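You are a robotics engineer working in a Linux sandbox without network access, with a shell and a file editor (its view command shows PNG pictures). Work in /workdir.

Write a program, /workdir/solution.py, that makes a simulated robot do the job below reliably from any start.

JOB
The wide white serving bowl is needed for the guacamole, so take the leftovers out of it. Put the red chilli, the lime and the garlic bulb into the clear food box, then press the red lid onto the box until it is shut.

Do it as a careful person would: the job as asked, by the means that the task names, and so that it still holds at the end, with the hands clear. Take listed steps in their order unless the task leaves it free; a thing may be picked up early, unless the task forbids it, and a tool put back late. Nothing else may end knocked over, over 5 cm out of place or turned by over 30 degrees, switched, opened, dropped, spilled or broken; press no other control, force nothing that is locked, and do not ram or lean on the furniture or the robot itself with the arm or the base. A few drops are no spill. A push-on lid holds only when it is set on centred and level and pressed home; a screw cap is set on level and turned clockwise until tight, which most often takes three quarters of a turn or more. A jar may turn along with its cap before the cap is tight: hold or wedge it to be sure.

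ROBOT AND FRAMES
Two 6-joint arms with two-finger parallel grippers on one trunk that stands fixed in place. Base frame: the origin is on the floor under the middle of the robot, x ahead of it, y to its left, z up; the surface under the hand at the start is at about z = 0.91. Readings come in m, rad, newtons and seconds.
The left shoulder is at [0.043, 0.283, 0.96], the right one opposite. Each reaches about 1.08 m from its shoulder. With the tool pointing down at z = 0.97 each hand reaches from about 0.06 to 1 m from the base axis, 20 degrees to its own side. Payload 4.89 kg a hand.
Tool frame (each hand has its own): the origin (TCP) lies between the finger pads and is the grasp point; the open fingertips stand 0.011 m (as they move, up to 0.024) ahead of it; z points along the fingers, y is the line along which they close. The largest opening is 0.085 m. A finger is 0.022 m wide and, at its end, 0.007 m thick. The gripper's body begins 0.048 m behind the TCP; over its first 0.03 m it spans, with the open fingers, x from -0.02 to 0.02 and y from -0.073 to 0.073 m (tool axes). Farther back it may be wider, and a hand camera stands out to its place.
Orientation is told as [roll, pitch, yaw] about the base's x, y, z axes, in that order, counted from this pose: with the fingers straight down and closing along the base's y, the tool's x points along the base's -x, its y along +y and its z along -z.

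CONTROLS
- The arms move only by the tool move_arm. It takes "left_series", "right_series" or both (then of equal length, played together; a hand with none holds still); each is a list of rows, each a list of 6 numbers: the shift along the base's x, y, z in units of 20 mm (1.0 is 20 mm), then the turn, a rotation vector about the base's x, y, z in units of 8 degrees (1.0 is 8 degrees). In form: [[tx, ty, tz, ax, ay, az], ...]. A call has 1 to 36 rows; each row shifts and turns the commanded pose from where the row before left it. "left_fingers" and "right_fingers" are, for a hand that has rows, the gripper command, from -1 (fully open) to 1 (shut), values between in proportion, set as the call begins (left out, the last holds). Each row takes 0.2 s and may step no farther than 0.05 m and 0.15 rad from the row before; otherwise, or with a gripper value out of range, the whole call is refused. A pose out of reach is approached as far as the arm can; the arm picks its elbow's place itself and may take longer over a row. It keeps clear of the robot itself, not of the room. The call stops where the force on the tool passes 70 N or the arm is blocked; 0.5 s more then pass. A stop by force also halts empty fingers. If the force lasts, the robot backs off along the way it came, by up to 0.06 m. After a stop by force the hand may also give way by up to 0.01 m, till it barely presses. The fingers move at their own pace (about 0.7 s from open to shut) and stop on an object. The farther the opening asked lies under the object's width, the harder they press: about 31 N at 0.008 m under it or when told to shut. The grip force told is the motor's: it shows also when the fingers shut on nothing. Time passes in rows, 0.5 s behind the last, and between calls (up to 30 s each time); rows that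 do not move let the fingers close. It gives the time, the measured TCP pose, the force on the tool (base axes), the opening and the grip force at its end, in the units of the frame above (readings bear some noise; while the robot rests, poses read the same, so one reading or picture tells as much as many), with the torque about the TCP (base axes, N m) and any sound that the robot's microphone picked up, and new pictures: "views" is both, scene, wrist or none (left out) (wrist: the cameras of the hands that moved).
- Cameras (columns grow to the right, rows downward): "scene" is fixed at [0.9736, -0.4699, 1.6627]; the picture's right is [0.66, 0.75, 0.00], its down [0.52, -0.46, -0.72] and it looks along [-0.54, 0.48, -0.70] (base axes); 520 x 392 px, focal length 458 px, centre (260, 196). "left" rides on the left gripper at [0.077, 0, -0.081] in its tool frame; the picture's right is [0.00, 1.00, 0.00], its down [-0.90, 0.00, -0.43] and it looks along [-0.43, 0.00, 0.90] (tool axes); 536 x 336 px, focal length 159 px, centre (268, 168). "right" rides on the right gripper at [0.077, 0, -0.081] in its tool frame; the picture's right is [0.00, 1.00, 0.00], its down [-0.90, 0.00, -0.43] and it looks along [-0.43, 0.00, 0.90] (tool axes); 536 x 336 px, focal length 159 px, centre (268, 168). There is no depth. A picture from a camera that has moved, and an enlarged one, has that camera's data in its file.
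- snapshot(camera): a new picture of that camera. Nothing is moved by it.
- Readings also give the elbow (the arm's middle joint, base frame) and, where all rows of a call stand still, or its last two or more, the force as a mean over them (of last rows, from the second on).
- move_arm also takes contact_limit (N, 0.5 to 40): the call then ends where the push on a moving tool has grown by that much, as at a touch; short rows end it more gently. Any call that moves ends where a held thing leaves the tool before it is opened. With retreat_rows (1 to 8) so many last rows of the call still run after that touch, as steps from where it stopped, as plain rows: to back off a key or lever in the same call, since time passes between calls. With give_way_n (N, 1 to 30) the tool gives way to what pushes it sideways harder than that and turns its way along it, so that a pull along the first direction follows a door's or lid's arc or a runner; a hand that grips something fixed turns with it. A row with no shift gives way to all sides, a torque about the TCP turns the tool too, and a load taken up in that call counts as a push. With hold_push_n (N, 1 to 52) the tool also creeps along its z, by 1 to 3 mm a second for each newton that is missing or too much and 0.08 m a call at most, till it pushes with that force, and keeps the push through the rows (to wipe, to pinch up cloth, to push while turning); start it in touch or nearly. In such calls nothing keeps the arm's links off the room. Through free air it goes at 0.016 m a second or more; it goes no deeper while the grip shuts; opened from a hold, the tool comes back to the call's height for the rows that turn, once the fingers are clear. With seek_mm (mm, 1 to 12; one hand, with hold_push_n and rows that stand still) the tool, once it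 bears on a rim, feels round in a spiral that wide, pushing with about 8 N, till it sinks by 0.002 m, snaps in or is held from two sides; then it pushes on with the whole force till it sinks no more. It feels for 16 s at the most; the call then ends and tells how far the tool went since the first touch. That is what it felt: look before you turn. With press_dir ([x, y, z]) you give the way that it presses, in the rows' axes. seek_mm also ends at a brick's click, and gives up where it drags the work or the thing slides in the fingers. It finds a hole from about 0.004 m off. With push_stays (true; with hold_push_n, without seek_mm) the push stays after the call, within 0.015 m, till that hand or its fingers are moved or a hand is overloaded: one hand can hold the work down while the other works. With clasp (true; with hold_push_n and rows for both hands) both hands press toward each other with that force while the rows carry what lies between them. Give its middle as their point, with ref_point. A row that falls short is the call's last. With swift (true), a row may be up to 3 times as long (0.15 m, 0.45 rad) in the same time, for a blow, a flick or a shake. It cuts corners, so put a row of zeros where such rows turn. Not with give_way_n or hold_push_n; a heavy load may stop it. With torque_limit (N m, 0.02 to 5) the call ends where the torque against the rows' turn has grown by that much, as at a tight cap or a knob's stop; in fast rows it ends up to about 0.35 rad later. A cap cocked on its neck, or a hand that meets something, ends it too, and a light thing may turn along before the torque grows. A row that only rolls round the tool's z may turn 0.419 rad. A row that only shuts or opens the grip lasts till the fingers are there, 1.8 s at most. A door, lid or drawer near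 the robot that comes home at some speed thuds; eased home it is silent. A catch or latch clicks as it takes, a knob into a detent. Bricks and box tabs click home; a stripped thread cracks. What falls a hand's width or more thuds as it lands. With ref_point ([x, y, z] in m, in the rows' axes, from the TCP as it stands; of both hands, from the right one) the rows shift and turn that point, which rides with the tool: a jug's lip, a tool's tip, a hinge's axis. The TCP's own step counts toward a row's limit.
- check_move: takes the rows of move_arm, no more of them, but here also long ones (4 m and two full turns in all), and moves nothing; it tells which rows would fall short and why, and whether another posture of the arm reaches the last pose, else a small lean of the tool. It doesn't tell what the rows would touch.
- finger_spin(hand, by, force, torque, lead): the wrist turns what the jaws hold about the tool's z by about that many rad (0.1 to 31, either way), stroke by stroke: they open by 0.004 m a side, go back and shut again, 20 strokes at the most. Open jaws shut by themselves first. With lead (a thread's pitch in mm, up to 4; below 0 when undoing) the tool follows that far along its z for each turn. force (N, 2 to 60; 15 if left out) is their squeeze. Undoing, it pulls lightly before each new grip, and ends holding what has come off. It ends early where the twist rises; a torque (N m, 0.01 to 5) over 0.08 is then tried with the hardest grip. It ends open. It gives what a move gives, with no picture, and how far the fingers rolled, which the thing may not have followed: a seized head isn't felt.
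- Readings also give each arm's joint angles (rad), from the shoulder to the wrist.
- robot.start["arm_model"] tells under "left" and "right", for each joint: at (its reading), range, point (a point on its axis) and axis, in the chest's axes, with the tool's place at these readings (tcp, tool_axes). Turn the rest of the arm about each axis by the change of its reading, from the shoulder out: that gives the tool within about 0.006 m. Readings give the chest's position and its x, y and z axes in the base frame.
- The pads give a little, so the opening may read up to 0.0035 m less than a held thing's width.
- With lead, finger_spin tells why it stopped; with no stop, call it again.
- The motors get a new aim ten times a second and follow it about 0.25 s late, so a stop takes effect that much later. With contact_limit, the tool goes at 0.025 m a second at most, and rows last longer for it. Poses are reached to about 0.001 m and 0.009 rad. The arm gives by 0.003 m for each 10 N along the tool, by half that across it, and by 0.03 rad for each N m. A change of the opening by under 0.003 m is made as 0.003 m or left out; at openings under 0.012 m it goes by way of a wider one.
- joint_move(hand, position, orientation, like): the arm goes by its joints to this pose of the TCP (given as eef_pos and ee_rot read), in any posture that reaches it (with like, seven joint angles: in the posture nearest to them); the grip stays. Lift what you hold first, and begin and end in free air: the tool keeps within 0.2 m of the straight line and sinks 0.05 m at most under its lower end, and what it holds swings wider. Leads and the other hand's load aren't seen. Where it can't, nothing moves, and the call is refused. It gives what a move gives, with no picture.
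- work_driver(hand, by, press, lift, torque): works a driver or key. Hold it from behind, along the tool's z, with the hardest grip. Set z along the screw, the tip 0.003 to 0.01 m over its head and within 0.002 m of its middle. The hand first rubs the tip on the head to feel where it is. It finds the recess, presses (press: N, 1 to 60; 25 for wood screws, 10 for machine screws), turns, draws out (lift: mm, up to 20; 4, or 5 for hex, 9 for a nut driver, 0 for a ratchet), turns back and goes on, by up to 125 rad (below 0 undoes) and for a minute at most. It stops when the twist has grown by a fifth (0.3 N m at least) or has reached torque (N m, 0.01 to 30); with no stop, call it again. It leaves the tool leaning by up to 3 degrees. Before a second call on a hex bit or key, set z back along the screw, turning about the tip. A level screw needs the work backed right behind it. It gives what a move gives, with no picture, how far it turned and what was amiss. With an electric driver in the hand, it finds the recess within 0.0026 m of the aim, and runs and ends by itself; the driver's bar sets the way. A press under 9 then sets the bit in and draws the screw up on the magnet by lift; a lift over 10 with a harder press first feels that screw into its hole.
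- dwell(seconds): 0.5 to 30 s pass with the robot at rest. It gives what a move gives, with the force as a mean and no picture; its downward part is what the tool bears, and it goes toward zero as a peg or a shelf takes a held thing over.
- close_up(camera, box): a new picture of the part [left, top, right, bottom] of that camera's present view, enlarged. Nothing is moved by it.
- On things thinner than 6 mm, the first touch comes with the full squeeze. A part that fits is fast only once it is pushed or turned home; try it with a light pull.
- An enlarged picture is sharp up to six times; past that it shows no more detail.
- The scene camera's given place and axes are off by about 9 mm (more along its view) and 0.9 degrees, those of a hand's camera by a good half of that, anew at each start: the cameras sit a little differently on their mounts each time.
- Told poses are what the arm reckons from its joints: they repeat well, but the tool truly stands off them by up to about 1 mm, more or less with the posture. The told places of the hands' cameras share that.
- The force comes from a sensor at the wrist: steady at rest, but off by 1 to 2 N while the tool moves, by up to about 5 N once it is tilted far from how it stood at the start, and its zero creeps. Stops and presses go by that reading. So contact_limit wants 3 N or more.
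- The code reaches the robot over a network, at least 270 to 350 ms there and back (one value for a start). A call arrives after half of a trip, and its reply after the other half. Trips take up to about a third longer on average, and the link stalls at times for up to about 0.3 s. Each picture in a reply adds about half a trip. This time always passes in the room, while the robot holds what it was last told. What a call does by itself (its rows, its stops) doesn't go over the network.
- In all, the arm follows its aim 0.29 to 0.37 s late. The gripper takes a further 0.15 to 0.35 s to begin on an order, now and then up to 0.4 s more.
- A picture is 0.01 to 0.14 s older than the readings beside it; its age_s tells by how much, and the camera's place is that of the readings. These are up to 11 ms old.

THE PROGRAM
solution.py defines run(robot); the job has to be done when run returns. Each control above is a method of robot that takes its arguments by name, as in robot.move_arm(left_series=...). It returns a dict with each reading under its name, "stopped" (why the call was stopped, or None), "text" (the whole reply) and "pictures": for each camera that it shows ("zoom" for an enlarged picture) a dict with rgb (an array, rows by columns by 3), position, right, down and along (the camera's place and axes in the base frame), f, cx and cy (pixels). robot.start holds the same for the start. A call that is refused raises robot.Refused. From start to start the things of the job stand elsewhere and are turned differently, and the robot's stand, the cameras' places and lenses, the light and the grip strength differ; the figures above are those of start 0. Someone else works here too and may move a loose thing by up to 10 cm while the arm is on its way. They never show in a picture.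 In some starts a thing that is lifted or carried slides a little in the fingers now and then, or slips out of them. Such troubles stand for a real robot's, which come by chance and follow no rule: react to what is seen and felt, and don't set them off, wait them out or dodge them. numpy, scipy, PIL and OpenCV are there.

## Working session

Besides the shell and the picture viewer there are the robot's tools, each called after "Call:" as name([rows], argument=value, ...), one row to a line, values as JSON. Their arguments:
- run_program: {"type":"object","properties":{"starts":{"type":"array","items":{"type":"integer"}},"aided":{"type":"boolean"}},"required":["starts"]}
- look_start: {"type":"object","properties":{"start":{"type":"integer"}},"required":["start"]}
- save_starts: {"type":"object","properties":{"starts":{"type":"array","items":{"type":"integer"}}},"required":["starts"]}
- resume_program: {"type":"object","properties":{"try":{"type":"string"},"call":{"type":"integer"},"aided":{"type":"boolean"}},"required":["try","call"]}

Start 0 reads:
t: 0.0
left_eef_pos: [0.5111, 0.2291, 1.2269]
left_ee_rot: [-0.002, 0.0, 0.0]
left_contact_force: [0.0, 0.0, 0.0]
left_wrist_torque: [0.0, 0.0, 0.0]
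left_width: 0.0851
left_finger_force: 0.0
left_joint angles: [0.122, -0.028, 0.0, 1.382, 1.356, 1.569, 0.122]
left_elbow: [0.0469, 0.4149, 1.3851]
right_eef_pos: [0.5115, -0.2284, 1.1932]
right_ee_rot: [0.0, -0.004, 0.005]
right_contact_force: [0.0, 0.0, 0.0]
right_wrist_torque: [0.0, 0.0, 0.0]
right_width: 0.0851
right_finger_force: 0.1
right_joint angles: [0.124, -0.042, 0.0, 1.484, 1.447, 1.571, 0.12]
right_elbow: [0.041, -0.4148, 1.3851]
chest position: [0.0, 0.0, 0.9601]
chest axes: [[1.0, -0.0002, 0.0], [0.0002, 1.0, 0.0], [0.0, 0.0, 1.0]]
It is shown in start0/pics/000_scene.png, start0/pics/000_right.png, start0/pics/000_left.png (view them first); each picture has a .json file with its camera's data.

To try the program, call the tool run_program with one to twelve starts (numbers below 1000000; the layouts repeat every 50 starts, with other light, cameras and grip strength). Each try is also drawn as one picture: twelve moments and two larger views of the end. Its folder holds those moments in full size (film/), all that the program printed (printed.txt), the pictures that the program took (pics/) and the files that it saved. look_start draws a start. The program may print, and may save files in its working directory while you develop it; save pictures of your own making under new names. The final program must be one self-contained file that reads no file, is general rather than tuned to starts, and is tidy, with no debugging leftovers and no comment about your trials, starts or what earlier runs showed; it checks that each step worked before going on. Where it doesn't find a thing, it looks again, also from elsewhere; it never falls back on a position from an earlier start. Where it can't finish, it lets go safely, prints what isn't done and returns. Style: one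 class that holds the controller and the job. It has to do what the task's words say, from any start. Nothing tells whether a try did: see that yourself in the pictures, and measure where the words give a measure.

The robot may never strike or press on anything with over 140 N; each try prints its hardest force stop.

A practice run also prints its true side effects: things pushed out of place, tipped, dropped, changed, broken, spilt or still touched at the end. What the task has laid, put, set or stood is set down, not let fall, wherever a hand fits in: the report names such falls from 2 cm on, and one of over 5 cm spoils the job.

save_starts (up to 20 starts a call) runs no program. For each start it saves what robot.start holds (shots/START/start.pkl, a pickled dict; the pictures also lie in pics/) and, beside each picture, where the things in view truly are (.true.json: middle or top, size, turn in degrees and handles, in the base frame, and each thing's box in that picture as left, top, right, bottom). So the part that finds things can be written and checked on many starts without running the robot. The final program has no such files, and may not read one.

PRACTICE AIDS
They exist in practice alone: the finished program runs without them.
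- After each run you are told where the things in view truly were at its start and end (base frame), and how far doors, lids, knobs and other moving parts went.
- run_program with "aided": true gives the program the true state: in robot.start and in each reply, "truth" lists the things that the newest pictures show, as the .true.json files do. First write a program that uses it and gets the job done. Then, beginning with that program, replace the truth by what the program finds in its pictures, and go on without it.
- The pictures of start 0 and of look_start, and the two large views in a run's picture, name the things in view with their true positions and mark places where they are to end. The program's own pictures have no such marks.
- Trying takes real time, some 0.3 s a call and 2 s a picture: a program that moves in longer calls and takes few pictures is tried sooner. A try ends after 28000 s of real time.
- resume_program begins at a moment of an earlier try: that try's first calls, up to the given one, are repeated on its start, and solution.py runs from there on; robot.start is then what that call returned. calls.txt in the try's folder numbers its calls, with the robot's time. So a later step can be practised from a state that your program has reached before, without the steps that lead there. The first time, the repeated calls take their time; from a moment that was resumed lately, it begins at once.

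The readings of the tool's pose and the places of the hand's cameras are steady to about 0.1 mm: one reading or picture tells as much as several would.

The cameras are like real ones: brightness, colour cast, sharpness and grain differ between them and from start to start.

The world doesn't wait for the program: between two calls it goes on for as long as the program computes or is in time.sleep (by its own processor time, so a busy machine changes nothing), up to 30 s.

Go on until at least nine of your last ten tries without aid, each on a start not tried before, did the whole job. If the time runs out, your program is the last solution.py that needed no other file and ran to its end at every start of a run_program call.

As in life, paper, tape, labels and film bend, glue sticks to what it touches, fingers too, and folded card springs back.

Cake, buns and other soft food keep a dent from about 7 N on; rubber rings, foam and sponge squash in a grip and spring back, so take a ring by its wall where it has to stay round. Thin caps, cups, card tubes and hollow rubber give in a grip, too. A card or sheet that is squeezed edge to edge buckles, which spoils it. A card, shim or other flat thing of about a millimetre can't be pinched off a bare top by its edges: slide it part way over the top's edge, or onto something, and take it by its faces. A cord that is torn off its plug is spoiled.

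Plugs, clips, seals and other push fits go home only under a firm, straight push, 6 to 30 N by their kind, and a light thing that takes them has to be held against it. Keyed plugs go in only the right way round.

```bash
cd /workdir; ls -laR . | head -50; cat start0/pics/*.json; nproc; python3 -c "import cv2,scipy,numpy,sys;print(cv2.__version__,scipy.__version__,numpy.__version__,sys.version)"; pip list 2>/dev/null
```

```text
.:
total 16
drwxr-xr-x  4 agent agent 4096 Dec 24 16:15 .
drwxr-xr-x 22 root  root  4096 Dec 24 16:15 ..
drwxr-xr-x  2 agent agent 4096 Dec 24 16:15 pics
drwxr-xr-x  3 agent agent 4096 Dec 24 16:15 start0

./pics:
total 8
drwxr-xr-x 2 agent agent 4096 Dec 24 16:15 .
drwxr-xr-x 4 agent agent 4096 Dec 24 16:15 ..

./start0:
total 12
drwxr-xr-x 3 agent agent 4096 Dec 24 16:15 .
drwxr-xr-x 4 agent agent 4096 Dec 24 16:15 ..
drwxr-xr-x 2 agent agent 4096 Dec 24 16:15 pics

./start0/pics:
total 868
drwxr-xr-x 2 agent agent   4096 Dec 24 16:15 .
drwxr-xr-x 3 agent agent   4096 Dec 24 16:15 ..
-rw-r--r-- 1 agent agent    196 Jan  1  1970 000_left.json
-rw-r--r-- 1 agent agent 250465 Jan  1  1970 000_left.png
-rw-r--r-- 1 agent agent    197 Jan  1  1970 000_right.json
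-rw-r--r-- 1 agent agent 298942 Jan  1  1970 000_right.png
-rw-r--r-- 1 agent agent    197 Jan  1  1970 000_scene.json
-rw-r--r-- 1 agent agent 313136 Jan  1  1970 000_scene.png
{"position": [0.434, 0.2297, 1.3073], "right": [-0.0004, 1.0, -0.0025], "down": [0.9027, 0.0014, 0.4302], "along": [0.4302, -0.0021, -0.9027], "f": 159.0, "cx": 268.0, "cy": 168.0, "age_s": 0.094}{"position": [0.4348, -0.2275, 1.2754], "right": [-0.0053, 1.0, -0.0007], "down": [0.9013, 0.0051, 0.4332], "along": [0.4332, 0.0017, -0.9013], "f": 159.0, "cx": 268.0, "cy": 168.0, "age_s": 0.079}{"position": [0.9736, -0.4699, 1.6627], "right": [0.6649, 0.7469, 0.0], "down": [0.5202, -0.4631, -0.7176], "along": [-0.536, 0.4772, -0.6964], "f": 457.8, "cx": 260.0, "cy": 196.0, "age_s": 0.097}2
4.12.0 1.16.1 2.3.5 3.13.15 (main, Aug  5 2026, 12:25:43) [GCC 15.3.0]
```

View /workdir/start0/pics/000_scene.png

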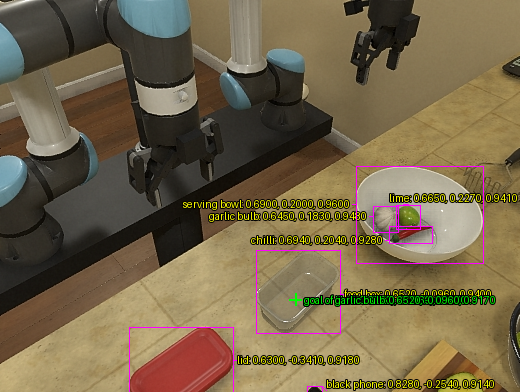

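View /workdir/start0/pics/000_right.png

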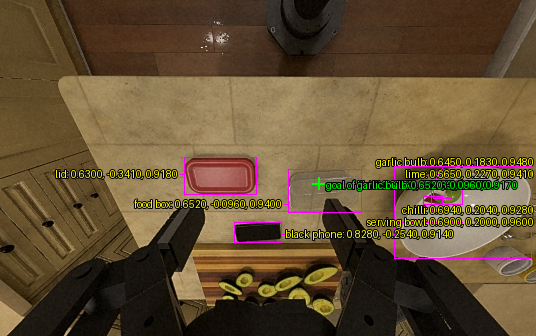

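View /workdir/start0/pics/000_left.png

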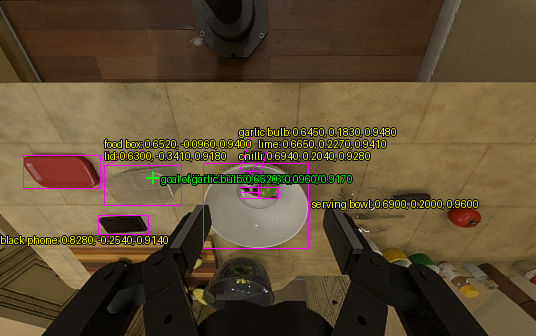

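Call:
save_starts(starts=[0,1,2,3,4,5,6,7,8,9,10,11,12,13,14,15,16,17,18,19])

```text
shots/0: start.pkl, pics/000_scene.true.json, pics/000_right.true.json, pics/000_left.true.json
shots/1: start.pkl, pics/000_scene.true.json, pics/000_right.true.json, pics/000_left.true.json
shots/2: start.pkl, pics/000_scene.true.json, pics/000_right.true.json, pics/000_left.true.json
shots/3: start.pkl, pics/000_scene.true.json, pics/000_right.true.json, pics/000_left.true.json
shots/4: start.pkl, pics/000_scene.true.json, pics/000_right.true.json, pics/000_left.true.json
shots/5: start.pkl, pics/000_scene.true.json, pics/000_right.true.json, pics/000_left.true.json
shots/6: start.pkl, pics/000_scene.true.json, pics/000_right.true.json, pics/000_left.true.json
shots/7: start.pkl, pics/000_scene.true.json, pics/000_right.true.json, pics/000_left.true.json
shots/8: start.pkl, pics/000_scene.true.json, pics/000_right.true.json, pics/000_left.true.json
shots/9: start.pkl, pics/000_scene.true.json, pics/000_right.true.json, pics/000_left.true.json
shots/10: start.pkl, pics/000_scene.true.json, pics/000_right.true.json, pics/000_left.true.json
shots/11: start.pkl, pics/000_scene.true.json, pics/000_right.true.json, pics/000_left.true.json
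shots/12: start.pkl, pics/000_scene.true.json, pics/000_right.true.json, pics/000_left.true.json
shots/13: start.pkl, pics/000_scene.true.json, pics/000_right.true.json, pics/000_left.true.json
shots/14: start.pkl, pics/000_scene.true.json, pics/000_right.true.json, pics/000_left.true.json
shots/15: start.pkl, pics/000_scene.true.json, pics/000_right.true.json, pics/000_left.true.json
shots/16: start.pkl, pics/000_scene.true.json, pics/000_right.true.json, pics/000_left.true.json
shots/17: start.pkl, pics/000_scene.true.json, pics/000_right.true.json, pics/000_left.true.json
shots/18: start.pkl, pics/000_scene.true.json, pics/000_right.true.json, pics/000_left.true.json
shots/19: start.pkl, pics/000_scene.true.json, pics/000_right.true.json, pics/000_left.true.json
```

```bash
cd /workdir; ls -R shots/0; cat shots/0/pics/000_scene.true.json; echo; cat shots/0/pics/000_left.true.json; python3 -c "
import pickle
s=pickle.load(open('shots/0/start.pkl','rb'))
for k,v in s.items():
    if k=='pictures':
        for c,p in v.items(): print(c,{a:(b.shape if a=='rgb' else b) for a,b in p.items()})
    else: print(k,repr(v))
"
```

```text
shots/0:
pics
start.pkl

shots/0/pics:
000_left.json
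000_left.png
000_left.true.json
000_right.json
000_right.png
000_right.true.json
000_scene.json
000_scene.png
000_scene.true.json
{"time_s": 0.0, "things": [{"name": "chilli", "centre": [0.694, 0.204, 0.928], "size": [0.123, 0.018, 0.02], "yaw": -108.0, "tilt": 13, "foot_top_z": [0.915, 0.941], "box": [389, 226, 432, 243]}, {"name": "food box", "centre": [0.652, -0.096, 0.94], "size": [0.162, 0.09, 0.061], "yaw": 95.0, "tilt": 0, "foot_top_z": [0.91, 0.971], "box": [256, 250, 340, 333]}, {"name": "lime", "centre": [0.665, 0.227, 0.941], "size": [0.059, 0.048, 0.046], "yaw": -34.0, "tilt": 0, "foot_top_z": [0.918, 0.964], "box": [396, 205, 420, 229]}, {"name": "garlic bulb", "centre": [0.645, 0.183, 0.948], "size": [0.056, 0.056, 0.051], "yaw": -41.0, "tilt": 41, "foot_top_z": [0.903, 0.994], "box": [373, 206, 398, 232]}, {"name": "lid", "centre": [0.63, -0.341, 0.918], "size": [0.17, 0.098, 0.017], "yaw": -90.0, "tilt": 0, "foot_top_z": [0.91, 0.927], "box": [129, 327, 233, 392]}, {"name": "serving bowl", "centre": [0.69, 0.2, 0.96], "size": [0.25, 0.246, 0.1], "yaw": -90.0, "tilt": 0, "foot_top_z": [0.91, 1.01], "box": [356, 166, 483, 263]}, {"name": "black phone", "centre": [0.828, -0.254, 0.914], "size": [0.14, 0.068, 0.009], "yaw": -85.0, "tilt": 0, "foot_top_z": [0.91, 0.919], "box": [307, 386, 322, 392]}]}
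{"time_s": 0.0, "things": [{"name": "chilli", "centre": [0.694, 0.204, 0.928], "size": [0.123, 0.018, 0.02], "yaw": -108.0, "tilt": 13, "foot_top_z": [0.915, 0.941], "box": [239, 187, 278, 198]}, {"name": "food box", "centre": [0.652, -0.096, 0.94], "size": [0.162, 0.09, 0.061], "yaw": 95.0, "tilt": 0, "foot_top_z": [0.91, 0.971], "box": [104, 165, 181, 205]}, {"name": "lime", "centre": [0.665, 0.227, 0.941], "size": [0.059, 0.048, 0.046], "yaw": -34.0, "tilt": 0, "foot_top_z": [0.918, 0.964], "box": [258, 178, 277, 198]}, {"name": "garlic bulb", "centre": [0.645, 0.183, 0.948], "size": [0.056, 0.056, 0.051], "yaw": -41.0, "tilt": 41, "foot_top_z": [0.903, 0.994], "box": [239, 171, 261, 192]}, {"name": "lid", "centre": [0.63, -0.341, 0.918], "size": [0.17, 0.098, 0.017], "yaw": -90.0, "tilt": 0, "foot_top_z": [0.91, 0.927], "box": [23, 155, 100, 188]}, {"name": "serving bowl", "centre": [0.69, 0.2, 0.96], "size": [0.25, 0.246, 0.1], "yaw": -90.0, "tilt": 0, "foot_top_z": [0.91, 1.01], "box": [203, 163, 308, 248]}, {"name": "black phone", "centre": [0.828, -0.254, 0.914], "size": [0.14, 0.068, 0.009], "yaw": -85.0, "tilt": 0, "foot_top_z": [0.91, 0.919], "box": [98, 215, 148, 234]}]}stopped None
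text 't: 0.0\nleft_eef_pos: [0.5111, 0.2291, 1.2269]\nleft_ee_rot: [-0.002, 0.0, 0.0]\nleft_contact_force: [0.0, 0.0, 0.0]\nleft_wrist_torque: [0.0, 0.0, 0.0]\nleft_width: 0.0851\nleft_finger_force: 0.0\nleft_joint angles: [0.122, -0.028, 0.0, 1.382, 1.356, 1.569, 0.122]\nleft_elbow: [0.0469, 0.4149, 1.3851]\nright_eef_pos: [0.5115, -0.2284, 1.1932]\nright_ee_rot: [0.0, -0.004, 0.005]\nright_contact_force: [0.0, 0.0, 0.0]\nright_wrist_torque: [0.0, 0.0, 0.0]\nright_width: 0.0851\nright_finger_force: 0.1\nright_joint angles: [0.124, -0.042, 0.0, 1.484, 1.447, 1.571, 0.12]\nright_elbow: [0.041, -0.4148, 1.3851]\nchest position: [0.0, 0.0, 0.9601]\nchest axes: [[1.0, -0.0002, 0.0], [0.0002, 1.0, 0.0], [0.0, 0.0, 1.0]]'
t 0.0
left_eef_pos [0.5111, 0.2291, 1.2269]
left_ee_rot [-0.002, 0.0, 0.0]
left_contact_force [0.0, 0.0, 0.0]
left_wrist_torque [0.0, 0.0, 0.0]
left_width 0.0851
left_finger_force 0.0
left_joint angles [0.122, -0.028, 0.0, 1.382, 1.356, 1.569, 0.122]
left_elbow [0.0469, 0.4149, 1.3851]
right_eef_pos [0.5115, -0.2284, 1.1932]
right_ee_rot [0.0, -0.004, 0.005]
right_contact_force [0.0, 0.0, 0.0]
right_wrist_torque [0.0, 0.0, 0.0]
right_width 0.0851
right_finger_force 0.1
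right_joint angles [0.124, -0.042, 0.0, 1.484, 1.447, 1.571, 0.12]
right_elbow [0.041, -0.4148, 1.3851]
chest position [0.0, 0.0, 0.9601]
chest axes [[1.0, -0.0002, 0.0], [0.0002, 1.0, 0.0], [0.0, 0.0, 1.0]]
scene {'position': array([ 0.9736, -0.4699,  1.6627]), 'right': array([0.6649, 0.7469, 0.    ]), 'down': array([ 0.5202, -0.4631, -0.7176]), 'along': array([-0.536 ,  0.4772, -0.6964]), 'f': 457.8, 'cx': 260.0, 'cy': 196.0, 'age_s': 0.097, 'rgb': (392, 520, 3)}
right {'position': array([ 0.4348, -0.2275,  1.2754]), 'right': array([-5.3e-03,  1.0e+00, -7.0e-04]), 'down': array([0.9013, 0.0051, 0.4332]), 'along': array([ 0.4332,  0.0017, -0.9013]), 'f': 159.0, 'cx': 268.0, 'cy': 168.0, 'age_s': 0.079, 'rgb': (336, 536, 3)}
left {'position': array([0.434 , 0.2297, 1.3073]), 'right': array([-4.0e-04,  1.0e+00, -2.5e-03]), 'down': array([0.9027, 0.0014, 0.4302]), 'along': array([ 0.4302, -0.0021, -0.9027]), 'f': 159.0, 'cx': 268.0, 'cy': 168.0, 'age_s': 0.094, 'rgb': (336, 536, 3)}
arm_model {'left': {'at': [0.12235, -0.02845, 0.0, 1.38317, 1.35542, 1.56975, 0.12235], 'range': [[-2.96706, 2.96706], [-1.65806, 1.95477], [0.0, 0.0], [0.03491, 2.86234], [-1.15192, 4.76475], [-2.96706, 2.96706], [-3.05433, 3.05433]], 'point': [[0.06, 0.42, 0.0], [0.0432, 0.283, 0.0], [0.0432, 0.283, 0.0], [0.0472, 0.4145, 0.4248], [0.4272, 0.3678, 0.5089], [0.4117, 0.2418, 0.5089], [0.511, 0.2294, 0.4089]], 'axis': [[0.0, 0.0, -1.0], [0.122, 0.9925, 0.0], [0.0, 0.0, 0.0], [0.122, 0.9925, 0.0], [-0.122, -0.9925, 0.0], [0.9925, -0.122, 0.0007], [-0.0006, 0.0012, 1.0]], 'slides': [False, False, False, False, False, False, False], 'tcp': [0.5111, 0.2293, 0.2669], 'tool_axes': [[-1.0, 0.0, -0.0006], [0.0, 1.0, -0.0012], [0.0006, -0.0012, -1.0]]}, 'right': {'at': [0.12427, -0.04171, 0.0, 1.48405, 1.44635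, 1.5708, 0.11973], 'range': [[-2.96706, 2.96706], [-1.65806, 1.95477], [0.0, 0.0], [0.03491, 2.86234], [-1.15192, 4.76475], [-2.96706, 2.96706], [-3.05433, 3.05433]], 'point': [[0.06, -0.42, 0.0], [0.0429, -0.2831, 0.0], [0.0429, -0.2831, 0.0], [0.0415, -0.4153, 0.4246], [0.4273, -0.367, 0.4748], [0.4116, -0.241, 0.4748], [0.5112, -0.2286, 0.3752]], 'axis': [[0.0, 0.0, 1.0], [-0.124, 0.9923, 0.0], [0.0, 0.0, 0.0], [-0.124, 0.9923, 0.0], [0.124, -0.9923, 0.0], [-0.9923, -0.124, -0.004], [0.004, 0.0004, -1.0]], 'slides': [False, False, False, False, False, False, False], 'tcp': [0.5118, -0.2285, 0.2332], 'tool_axes': [[-1.0, -0.0046, -0.004], [-0.0046, 1.0, 0.0004], [0.004, 0.0004, -1.0]]}}
```

Call:
save_starts(starts=[20,21,22,23,24,25,26,27,28,29,30,31,32,33,34,35,36,37,38,39])

```text
shots/20: start.pkl, pics/000_scene.true.json, pics/000_right.true.json, pics/000_left.true.json
shots/21: start.pkl, pics/000_scene.true.json, pics/000_right.true.json, pics/000_left.true.json
shots/22: start.pkl, pics/000_scene.true.json, pics/000_right.true.json, pics/000_left.true.json
shots/23: start.pkl, pics/000_scene.true.json, pics/000_right.true.json, pics/000_left.true.json
shots/24: start.pkl, pics/000_scene.true.json, pics/000_right.true.json, pics/000_left.true.json
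shots/25: start.pkl, pics/000_scene.true.json, pics/000_right.true.json, pics/000_left.true.json
shots/26: start.pkl, pics/000_scene.true.json, pics/000_right.true.json, pics/000_left.true.json
shots/27: start.pkl, pics/000_scene.true.json, pics/000_right.true.json, pics/000_left.true.json
shots/28: start.pkl, pics/000_scene.true.json, pics/000_right.true.json, pics/000_left.true.json
shots/29: start.pkl, pics/000_scene.true.json, pics/000_right.true.json, pics/000_left.true.json
shots/30: start.pkl, pics/000_scene.true.json, pics/000_right.true.json, pics/000_left.true.json
shots/31: start.pkl, pics/000_scene.true.json, pics/000_right.true.json, pics/000_left.true.json
shots/32: start.pkl, pics/000_scene.true.json, pics/000_right.true.json, pics/000_left.true.json
shots/33: start.pkl, pics/000_scene.true.json, pics/000_right.true.json, pics/000_left.true.json
shots/34: start.pkl, pics/000_scene.true.json, pics/000_right.true.json, pics/000_left.true.json
shots/35: start.pkl, pics/000_scene.true.json, pics/000_right.true.json, pics/000_left.true.json
shots/36: start.pkl, pics/000_scene.true.json, pics/000_right.true.json, pics/000_left.true.json
shots/37: start.pkl, pics/000_scene.true.json, pics/000_right.true.json, pics/000_left.true.json
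shots/38: start.pkl, pics/000_scene.true.json, pics/000_right.true.json, pics/000_left.true.json
shots/39: start.pkl, pics/000_scene.true.json, pics/000_right.true.json, pics/000_left.true.json
```

```bash
cd /workdir; cat > tab.py <<'E'
import json,pickle,glob,sys
for i in range(int(sys.argv[1]),int(sys.argv[2])):
    T={}
    for c in ['scene','left','right']:
        for t in json.load(open(f'shots/{i}/pics/000_{c}.true.json'))['things']:
            T.setdefault(t['name'],t)
    s=pickle.load(open(f'shots/{i}/start.pkl','rb'))
    print('==',i,s['left_eef_pos'],s['right_eef_pos'],s['chest position'],s['pictures']['scene']['position'],s['pictures']['scene']['f'],s['pictures']['left']['f'],s['pictures']['right']['f'])
    for n,t in sorted(T.items()):
        print('   ',n.ljust(14),t['centre'],t['size'],t['yaw'],t['tilt'],t['foot_top_z'])
E
python3 tab.py 0 20
```

```text
== 0 [0.5111, 0.2291, 1.2269] [0.5115, -0.2284, 1.1932] [0.0, 0.0, 0.9601] [ 0.9736 -0.4699  1.6627] 457.8 159.0 159.0
    black phone    [0.828, -0.254, 0.914] [0.14, 0.068, 0.009] -85.0 0 [0.91, 0.919]
    chilli         [0.694, 0.204, 0.928] [0.123, 0.018, 0.02] -108.0 13 [0.915, 0.941]
    food box       [0.652, -0.096, 0.94] [0.162, 0.09, 0.061] 95.0 0 [0.91, 0.971]
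    garlic bulb    [0.645, 0.183, 0.948] [0.056, 0.056, 0.051] -41.0 41 [0.903, 0.994]
    lid            [0.63, -0.341, 0.918] [0.17, 0.098, 0.017] -90.0 0 [0.91, 0.927]
    lime           [0.665, 0.227, 0.941] [0.059, 0.048, 0.046] -34.0 0 [0.918, 0.964]
    serving bowl   [0.69, 0.2, 0.96] [0.25, 0.246, 0.1] -90.0 0 [0.91, 1.01]
== 1 [0.4342, 0.1915, 1.2529] [0.5561, -0.3058, 1.203] [0.0001, 0.0, 0.9601] [1.0467 0.1518 1.7217] 526.1 159.0 159.0
    black phone    [0.828, -0.304, 0.914] [0.14, 0.068, 0.009] -85.0 0 [0.91, 0.919]
    chilli         [0.694, 0.154, 0.928] [0.123, 0.018, 0.02] -108.0 13 [0.915, 0.941]
    food box       [0.706, -0.121, 0.94] [0.162, 0.09, 0.061] 54.0 0 [0.91, 0.971]
    garlic bulb    [0.645, 0.133, 0.948] [0.056, 0.056, 0.051] -41.0 41 [0.903, 0.994]
    lid            [0.63, -0.355, 0.918] [0.17, 0.098, 0.017] -90.0 0 [0.91, 0.927]
    lime           [0.665, 0.177, 0.941] [0.059, 0.048, 0.046] -34.0 0 [0.918, 0.964]
    serving bowl   [0.69, 0.15, 0.96] [0.25, 0.246, 0.1] -90.0 0 [0.91, 1.01]
== 2 [0.442, 0.1721, 1.2413] [0.4289, -0.2022, 1.2699] [-0.0001, 0.0001, 0.9598] [ 0.7259 -0.5574  1.7425] 387.6 159.0 159.0
    chilli         [0.644, 0.204, 0.928] [0.123, 0.018, 0.02] -108.0 13 [0.915, 0.941]
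    food box       [0.488, -0.173, 0.94] [0.162, 0.09, 0.061] -56.0 0 [0.91, 0.971]
    garlic bulb    [0.595, 0.183, 0.948] [0.056, 0.056, 0.051] -41.0 41 [0.903, 0.994]
    lid            [0.58, -0.391, 0.918] [0.17, 0.098, 0.017] -90.0 0 [0.91, 0.927]
    lime           [0.615, 0.227, 0.941] [0.059, 0.048, 0.046] -34.0 0 [0.918, 0.964]
    serving bowl   [0.64, 0.2, 0.96] [0.25, 0.246, 0.1] -90.0 0 [0.91, 1.01]
== 3 [0.3585, 0.1479, 1.2877] [0.4605, -0.1144, 1.1902] [-0.0001, 0.0001, 0.96] [1.1244 0.2504 1.7108] 486.2 159.0 159.0
    chilli         [0.744, 0.254, 0.928] [0.123, 0.018, 0.02] -108.0 13 [0.915, 0.941]
    food box       [0.826, -0.013, 0.94] [0.162, 0.09, 0.061] 91.0 0 [0.91, 0.971]
    garlic bulb    [0.695, 0.233, 0.948] [0.056, 0.056, 0.051] -41.0 41 [0.903, 0.994]
    lid            [0.582, -0.16, 0.918] [0.17, 0.098, 0.017] -90.0 0 [0.91, 0.927]
    lime           [0.715, 0.277, 0.941] [0.059, 0.048, 0.046] -34.0 0 [0.918, 0.964]
== 4 [0.3746, 0.1003, 1.2393] [0.5348, -0.3349, 1.2225] [0.0001, 0.0001, 0.9598] [ 1.1202 -0.1295  1.7213] 455.2 159.0 159.0
    chilli         [0.744, 0.204, 0.928] [0.123, 0.018, 0.02] -108.0 13 [0.915, 0.941]
    food box       [0.656, -0.159, 0.94] [0.162, 0.09, 0.061] -13.0 0 [0.91, 0.971]
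    garlic bulb    [0.695, 0.183, 0.948] [0.056, 0.056, 0.051] -41.0 41 [0.903, 0.994]
    lid            [0.68, -0.349, 0.918] [0.17, 0.098, 0.017] -90.0 0 [0.91, 0.927]
    lime           [0.715, 0.227, 0.941] [0.059, 0.048, 0.046] -34.0 0 [0.918, 0.964]
== 5 [0.428, 0.2043, 1.2564] [0.4411, -0.176, 1.2163] [0.0, 0.0, 0.96] [1.1924 0.0278 1.6052] 516.2 159.0 159.0
    chilli         [0.694, 0.154, 0.928] [0.123, 0.018, 0.02] -108.0 13 [0.915, 0.941]
    food box       [0.734, -0.108, 0.94] [0.162, 0.09, 0.061] 20.0 0 [0.91, 0.971]
    garlic bulb    [0.645, 0.133, 0.948] [0.056, 0.056, 0.051] -41.0 41 [0.903, 0.994]
    lid            [0.577, -0.26, 0.918] [0.17, 0.098, 0.017] -90.0 0 [0.91, 0.927]
    lime           [0.665, 0.177, 0.941] [0.059, 0.048, 0.046] -34.0 0 [0.918, 0.964]
    serving bowl   [0.69, 0.15, 0.96] [0.25, 0.246, 0.1] -90.0 0 [0.91, 1.01]
== 6 [0.3672, 0.1255, 1.2537] [0.4856, -0.2802, 1.249] [-0.0, -0.0002, 0.9598] [ 1.0646 -0.0549  1.7611] 465.1 159.0 159.0
    chilli         [0.744, 0.154, 0.928] [0.123, 0.018, 0.02] -108.0 13 [0.915, 0.941]
    food box       [0.671, -0.142, 0.94] [0.162, 0.09, 0.061] -111.0 0 [0.91, 0.971]
    garlic bulb    [0.695, 0.133, 0.948] [0.056, 0.056, 0.051] -41.0 41 [0.903, 0.994]
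    lid            [0.68, -0.381, 0.918] [0.17, 0.098, 0.017] -90.0 0 [0.91, 0.927]
    lime           [0.715, 0.177, 0.941] [0.059, 0.048, 0.046] -34.0 0 [0.918, 0.964]
== 7 [0.4447, 0.1644, 1.25] [0.4968, -0.2603, 1.2232] [0.0001, 0.0, 0.9599] [ 0.8459 -0.5066  1.7692] 439.5 159.0 159.0
    chilli         [0.694, 0.154, 0.928] [0.123, 0.018, 0.02] -108.0 13 [0.915, 0.941]
    food box       [0.744, -0.126, 0.94] [0.162, 0.09, 0.061] -125.0 0 [0.91, 0.971]
    garlic bulb    [0.645, 0.133, 0.948] [0.056, 0.056, 0.051] -41.0 41 [0.903, 0.994]
    lid            [0.63, -0.385, 0.918] [0.17, 0.098, 0.017] -90.0 0 [0.91, 0.927]
    lime           [0.665, 0.177, 0.941] [0.059, 0.048, 0.046] -34.0 0 [0.918, 0.964]
    serving bowl   [0.69, 0.15, 0.96] [0.25, 0.246, 0.1] -90.0 0 [0.91, 1.01]
== 8 [0.5522, 0.2162, 1.1914] [0.4156, -0.2296, 1.2726] [-0.0, 0.0001, 0.9601] [0.9579 0.0128 1.767 ] 442.7 159.0 159.0
    chilli         [0.694, 0.154, 0.928] [0.123, 0.018, 0.02] -108.0 13 [0.915, 0.941]
    food box       [0.498, -0.096, 0.94] [0.162, 0.09, 0.061] 4.0 0 [0.91, 0.971]
    garlic bulb    [0.645, 0.133, 0.948] [0.056, 0.056, 0.051] -41.0 41 [0.903, 0.994]
    lid            [0.63, -0.322, 0.918] [0.17, 0.098, 0.017] -90.0 0 [0.91, 0.927]
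    lime           [0.665, 0.177, 0.941] [0.059, 0.048, 0.046] -34.0 0 [0.918, 0.964]
    potato masher  [0.71, 0.52, 0.94] [0.257, 0.09, 0.06] -90.0 0 [0.91, 0.97]
    serving bowl   [0.69, 0.15, 0.96] [0.25, 0.246, 0.1] -90.0 0 [0.91, 1.01]
== 9 [0.4909, 0.2699, 1.197] [0.449, -0.1511, 1.2171] [-0.0, -0.0, 0.9598] [ 1.005  -0.077   1.7153] 489.6 159.0 159.0
    chilli         [0.694, 0.204, 0.928] [0.123, 0.018, 0.02] -108.0 13 [0.915, 0.941]
    food box       [0.479, 0.062, 0.94] [0.162, 0.09, 0.061] 89.0 0 [0.91, 0.971]
    garlic bulb    [0.645, 0.183, 0.948] [0.056, 0.056, 0.051] -41.0 41 [0.903, 0.994]
    lid            [0.513, -0.21, 0.918] [0.17, 0.098, 0.017] -90.0 0 [0.91, 0.927]
    lime           [0.665, 0.227, 0.941] [0.059, 0.048, 0.046] -34.0 0 [0.918, 0.964]
    serving bowl   [0.69, 0.2, 0.96] [0.25, 0.246, 0.1] -90.0 0 [0.91, 1.01]
== 10 [0.3523, 0.1633, 1.2843] [0.446, -0.1604, 1.2462] [-0.0001, -0.0, 0.96] [0.9709 0.4687 1.5635] 438.4 159.0 159.0
    chilli         [0.644, 0.254, 0.928] [0.123, 0.018, 0.02] -108.0 13 [0.915, 0.941]
    food box       [0.507, -0.024, 0.94] [0.162, 0.09, 0.061] 148.0 0 [0.91, 0.971]
    garlic bulb    [0.595, 0.233, 0.948] [0.056, 0.056, 0.051] -41.0 41 [0.903, 0.994]
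    lid            [0.58, -0.21, 0.918] [0.17, 0.098, 0.017] -90.0 0 [0.91, 0.927]
    lime           [0.615, 0.277, 0.941] [0.059, 0.048, 0.046] -34.0 0 [0.918, 0.964]
    serving bowl   [0.64, 0.25, 0.96] [0.25, 0.246, 0.1] -90.0 0 [0.91, 1.01]
== 11 [0.476, 0.296, 1.2473] [0.4592, -0.1199, 1.1935] [-0.0001, 0.0001, 0.96] [ 0.9869 -0.0753  1.7649] 538.5 159.0 159.0
    chilli         [0.744, 0.254, 0.928] [0.123, 0.018, 0.02] -108.0 13 [0.915, 0.941]
    food box       [0.57, 0.022, 0.94] [0.162, 0.09, 0.061] 85.0 0 [0.91, 0.971]
    garlic bulb    [0.695, 0.233, 0.948] [0.056, 0.056, 0.051] -41.0 41 [0.903, 0.994]
    lid            [0.593, -0.16, 0.918] [0.17, 0.098, 0.017] -90.0 0 [0.91, 0.927]
    lime           [0.715, 0.277, 0.941] [0.059, 0.048, 0.046] -34.0 0 [0.918, 0.964]
    serving bowl   [0.74, 0.25, 0.96] [0.25, 0.246, 0.1] -90.0 0 [0.91, 1.01]
== 12 [0.5081, 0.2369, 1.2227] [0.3646, -0.133, 1.2914] [0.0002, 0.0, 0.96] [ 0.9795 -0.181   1.7935] 458.7 159.0 159.0
    chilli         [0.744, 0.254, 0.928] [0.123, 0.018, 0.02] -108.0 13 [0.915, 0.941]
    food box       [0.547, -0.1, 0.94] [0.162, 0.09, 0.061] 100.0 0 [0.91, 0.971]
    garlic bulb    [0.695, 0.233, 0.948] [0.056, 0.056, 0.051] -41.0 41 [0.903, 0.994]
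    lime           [0.715, 0.277, 0.941] [0.059, 0.048, 0.046] -34.0 0 [0.918, 0.964]
    serving bowl   [0.74, 0.25, 0.96] [0.25, 0.246, 0.1] -90.0 0 [0.91, 1.01]
== 13 [0.5053, 0.4512, 1.2495] [0.387, -0.0224, 1.2282] [-0.0001, -0.0, 0.9599] [1.1357 0.2117 1.5858] 507.9 159.0 159.0
    chilli         [0.644, 0.254, 0.928] [0.123, 0.018, 0.02] -108.0 13 [0.915, 0.941]
    food box       [0.437, 0.168, 0.94] [0.162, 0.09, 0.061] -83.0 0 [0.91, 0.971]
    fork           [0.74, 0.62, 0.921] [0.195, 0.025, 0.022] -90.0 0 [0.91, 0.932]
    garlic bulb    [0.595, 0.233, 0.948] [0.056, 0.056, 0.051] -41.0 41 [0.903, 0.994]
    lid            [0.459, -0.16, 0.918] [0.17, 0.098, 0.017] -90.0 0 [0.91, 0.927]
    lime           [0.615, 0.277, 0.941] [0.059, 0.048, 0.046] -34.0 0 [0.918, 0.964]
    potato masher  [0.66, 0.62, 0.94] [0.257, 0.09, 0.06] -90.0 0 [0.91, 0.97]
    serving bowl   [0.64, 0.25, 0.96] [0.25, 0.246, 0.1] -90.0 0 [0.91, 1.01]
== 14 [0.5091, 0.2331, 1.2119] [0.4586, -0.1202, 1.2165] [-0.0, 0.0001, 0.9599] [1.033  0.0455 1.7292] 538.5 159.0 159.0
    chilli         [0.694, 0.204, 0.928] [0.123, 0.018, 0.02] -108.0 13 [0.915, 0.941]
    food box       [0.688, -0.016, 0.94] [0.162, 0.09, 0.061] 175.0 0 [0.91, 0.971]
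    garlic bulb    [0.645, 0.183, 0.948] [0.056, 0.056, 0.051] -41.0 41 [0.903, 0.994]
    lid            [0.707, -0.21, 0.918] [0.17, 0.098, 0.017] -90.0 0 [0.91, 0.927]
    lime           [0.665, 0.227, 0.941] [0.059, 0.048, 0.046] -34.0 0 [0.918, 0.964]
    serving bowl   [0.69, 0.2, 0.96] [0.25, 0.246, 0.1] -90.0 0 [0.91, 1.01]
== 15 [0.5488, 0.2324, 1.1958] [0.4473, -0.1583, 1.2206] [0.0, 0.0, 0.9601] [0.9477 0.2255 1.7713] 448.8 159.0 159.0
    chilli         [0.694, 0.154, 0.928] [0.123, 0.018, 0.02] -108.0 13 [0.915, 0.941]
    food box       [0.746, -0.08, 0.94] [0.162, 0.09, 0.061] 96.0 0 [0.91, 0.971]
    garlic bulb    [0.645, 0.133, 0.948] [0.056, 0.056, 0.051] -41.0 41 [0.903, 0.994]
    lid            [0.466, -0.26, 0.918] [0.17, 0.098, 0.017] -90.0 0 [0.91, 0.927]
    lime           [0.665, 0.177, 0.941] [0.059, 0.048, 0.046] -34.0 0 [0.918, 0.964]
    potato masher  [0.71, 0.52, 0.94] [0.257, 0.09, 0.06] -90.0 0 [0.91, 0.97]
    serving bowl   [0.69, 0.15, 0.96] [0.25, 0.246, 0.1] -90.0 0 [0.91, 1.01]
== 16 [0.4861, 0.2801, 1.2574] [0.4349, -0.1883, 1.2631] [0.0, 0.0, 0.96] [0.7689 0.4887 1.655 ] 418.3 159.0 159.0
    chilli         [0.644, 0.204, 0.928] [0.123, 0.018, 0.02] -108.0 13 [0.915, 0.941]
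    food box       [0.579, -0.05, 0.94] [0.162, 0.09, 0.061] -3.0 0 [0.91, 0.971]
    garlic bulb    [0.595, 0.183, 0.948] [0.056, 0.056, 0.051] -41.0 41 [0.903, 0.994]
    lid            [0.492, -0.21, 0.918] [0.17, 0.098, 0.017] -90.0 0 [0.91, 0.927]
    lime           [0.615, 0.227, 0.941] [0.059, 0.048, 0.046] -34.0 0 [0.918, 0.964]
    serving bowl   [0.64, 0.2, 0.96] [0.25, 0.246, 0.1] -90.0 0 [0.91, 1.01]
== 17 [0.4157, 0.2269, 1.2798] [0.368, -0.1232, 1.2726] [-0.0, -0.0001, 0.96] [0.9197 0.3227 1.7066] 418.8 159.0 159.0
    chilli         [0.694, 0.204, 0.928] [0.123, 0.018, 0.02] -108.0 13 [0.915, 0.941]
    food box       [0.565, -0.048, 0.94] [0.162, 0.09, 0.061] 64.0 0 [0.91, 0.971]
    garlic bulb    [0.645, 0.183, 0.948] [0.056, 0.056, 0.051] -41.0 41 [0.903, 0.994]
    lime           [0.665, 0.227, 0.941] [0.059, 0.048, 0.046] -34.0 0 [0.918, 0.964]
    serving bowl   [0.69, 0.2, 0.96] [0.25, 0.246, 0.1] -90.0 0 [0.91, 1.01]
== 18 [0.3743, 0.102, 1.2559] [0.4839, -0.2828, 1.2002] [0.0003, 0.0001, 0.9599] [1.063  0.2801 2.0953] 538.5 159.0 159.0
    black phone    [0.778, -0.254, 0.914] [0.14, 0.068, 0.009] -85.0 0 [0.91, 0.919]
    chilli         [0.644, 0.204, 0.928] [0.123, 0.018, 0.02] -108.0 13 [0.915, 0.941]
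    food box       [0.523, -0.12, 0.94] [0.162, 0.09, 0.061] -83.0 0 [0.91, 0.971]
    garlic bulb    [0.595, 0.183, 0.948] [0.056, 0.056, 0.051] -41.0 41 [0.903, 0.994]
    lid            [0.58, -0.409, 0.918] [0.17, 0.098, 0.017] -90.0 0 [0.91, 0.927]
    lime           [0.615, 0.227, 0.941] [0.059, 0.048, 0.046] -34.0 0 [0.918, 0.964]
    serving bowl   [0.64, 0.2, 0.96] [0.25, 0.246, 0.1] -90.0 0 [0.91, 1.01]
== 19 [0.4921, 0.2687, 1.2483] [0.429, -0.2014, 1.2585] [0.0001, 0.0, 0.96] [0.9149 0.3117 1.7315] 436.2 159.0 159.0
    chilli         [0.694, 0.204, 0.928] [0.123, 0.018, 0.02] -108.0 13 [0.915, 0.941]
    food box       [0.69, -0.049, 0.94] [0.162, 0.09, 0.061] -166.0 0 [0.91, 0.971]
    garlic bulb    [0.645, 0.183, 0.948] [0.056, 0.056, 0.051] -41.0 41 [0.903, 0.994]
    lid            [0.689, -0.21, 0.918] [0.17, 0.098, 0.017] -90.0 0 [0.91, 0.927]
    lime           [0.665, 0.227, 0.941] [0.059, 0.048, 0.046] -34.0 0 [0.918, 0.964]
    serving bowl   [0.69, 0.2, 0.96] [0.25, 0.246, 0.1] -90.0 0 [0.91, 1.01]
```

```bash
cd /workdir; python3 tab.py 20 40 | grep -v -e garlic -e lime; cat > mont.py <<'E'
import sys,cv2,numpy as np,pickle
def mont(ims,cols,name):
    h=max(i.shape[0] for i in ims); w=max(i.shape[1] for i in ims)
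    rows=(len(ims)+cols-1)//cols
    M=np.zeros((rows*h,cols*w,3),np.uint8)
    for k,i in enumerate(ims):
        if i.ndim==2: i=np.dstack([i]*3)
        M[k//cols*h:k//cols*h+i.shape[0],k%cols*w:k%cols*w+i.shape[1]]=i
    cv2.imwrite(name,M[:,:,::-1])
if __name__=='__main__':
    cam=sys.argv[1]; ims=[]
    for i in range(int(sys.argv[2]),int(sys.argv[3])):
        s=pickle.load(open(f'shots/{i}/start.pkl','rb'))
        im=s['pictures'][cam]['rgb'].copy(); cv2.putText(im,str(i),(5,20),0,0.7,(255,255,0),2); ims.append(im)
    mont(ims,3,sys.argv[4])
E
mkdir -p v; python3 mont.py scene 0 12 v/s0.png; python3 mont.py left 0 12 v/l0.png; python3 mont.py right 0 12 v/r0.png
```

```text
== 20 [0.3447, 0.1769, 1.2879] [0.363, -0.1368, 1.2724] [-0.0, 0.0, 0.9599] [ 0.9614 -0.199   1.7884] 454.3 159.0 159.0
    chilli         [0.644, 0.204, 0.928] [0.123, 0.018, 0.02] -108.0 13 [0.915, 0.941]
    food box       [0.559, -0.085, 0.94] [0.162, 0.09, 0.061] -109.0 0 [0.91, 0.971]
    serving bowl   [0.64, 0.2, 0.96] [0.25, 0.246, 0.1] -90.0 0 [0.91, 1.01]
== 21 [0.3711, 0.1142, 1.2527] [0.5658, -0.3396, 1.1859] [-0.0001, 0.0001, 0.9599] [1.1005 0.431  1.4917] 504.1 159.0 159.0
    black phone    [0.878, -0.304, 0.914] [0.14, 0.068, 0.009] -85.0 0 [0.91, 0.919]
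    chilli         [0.744, 0.154, 0.928] [0.123, 0.018, 0.02] -108.0 13 [0.915, 0.941]
    food box       [0.8, -0.128, 0.94] [0.162, 0.09, 0.061] 10.0 0 [0.91, 0.971]Traceback (most recent call last):
  File "/workdir/tab.py", line 10, in <module>
    print('   ',n.ljust(14),t['centre'],t['size'],t['yaw'],t['tilt'],t['foot_top_z'])
                                        ~^^^^^^^^
KeyError: 'size'
```

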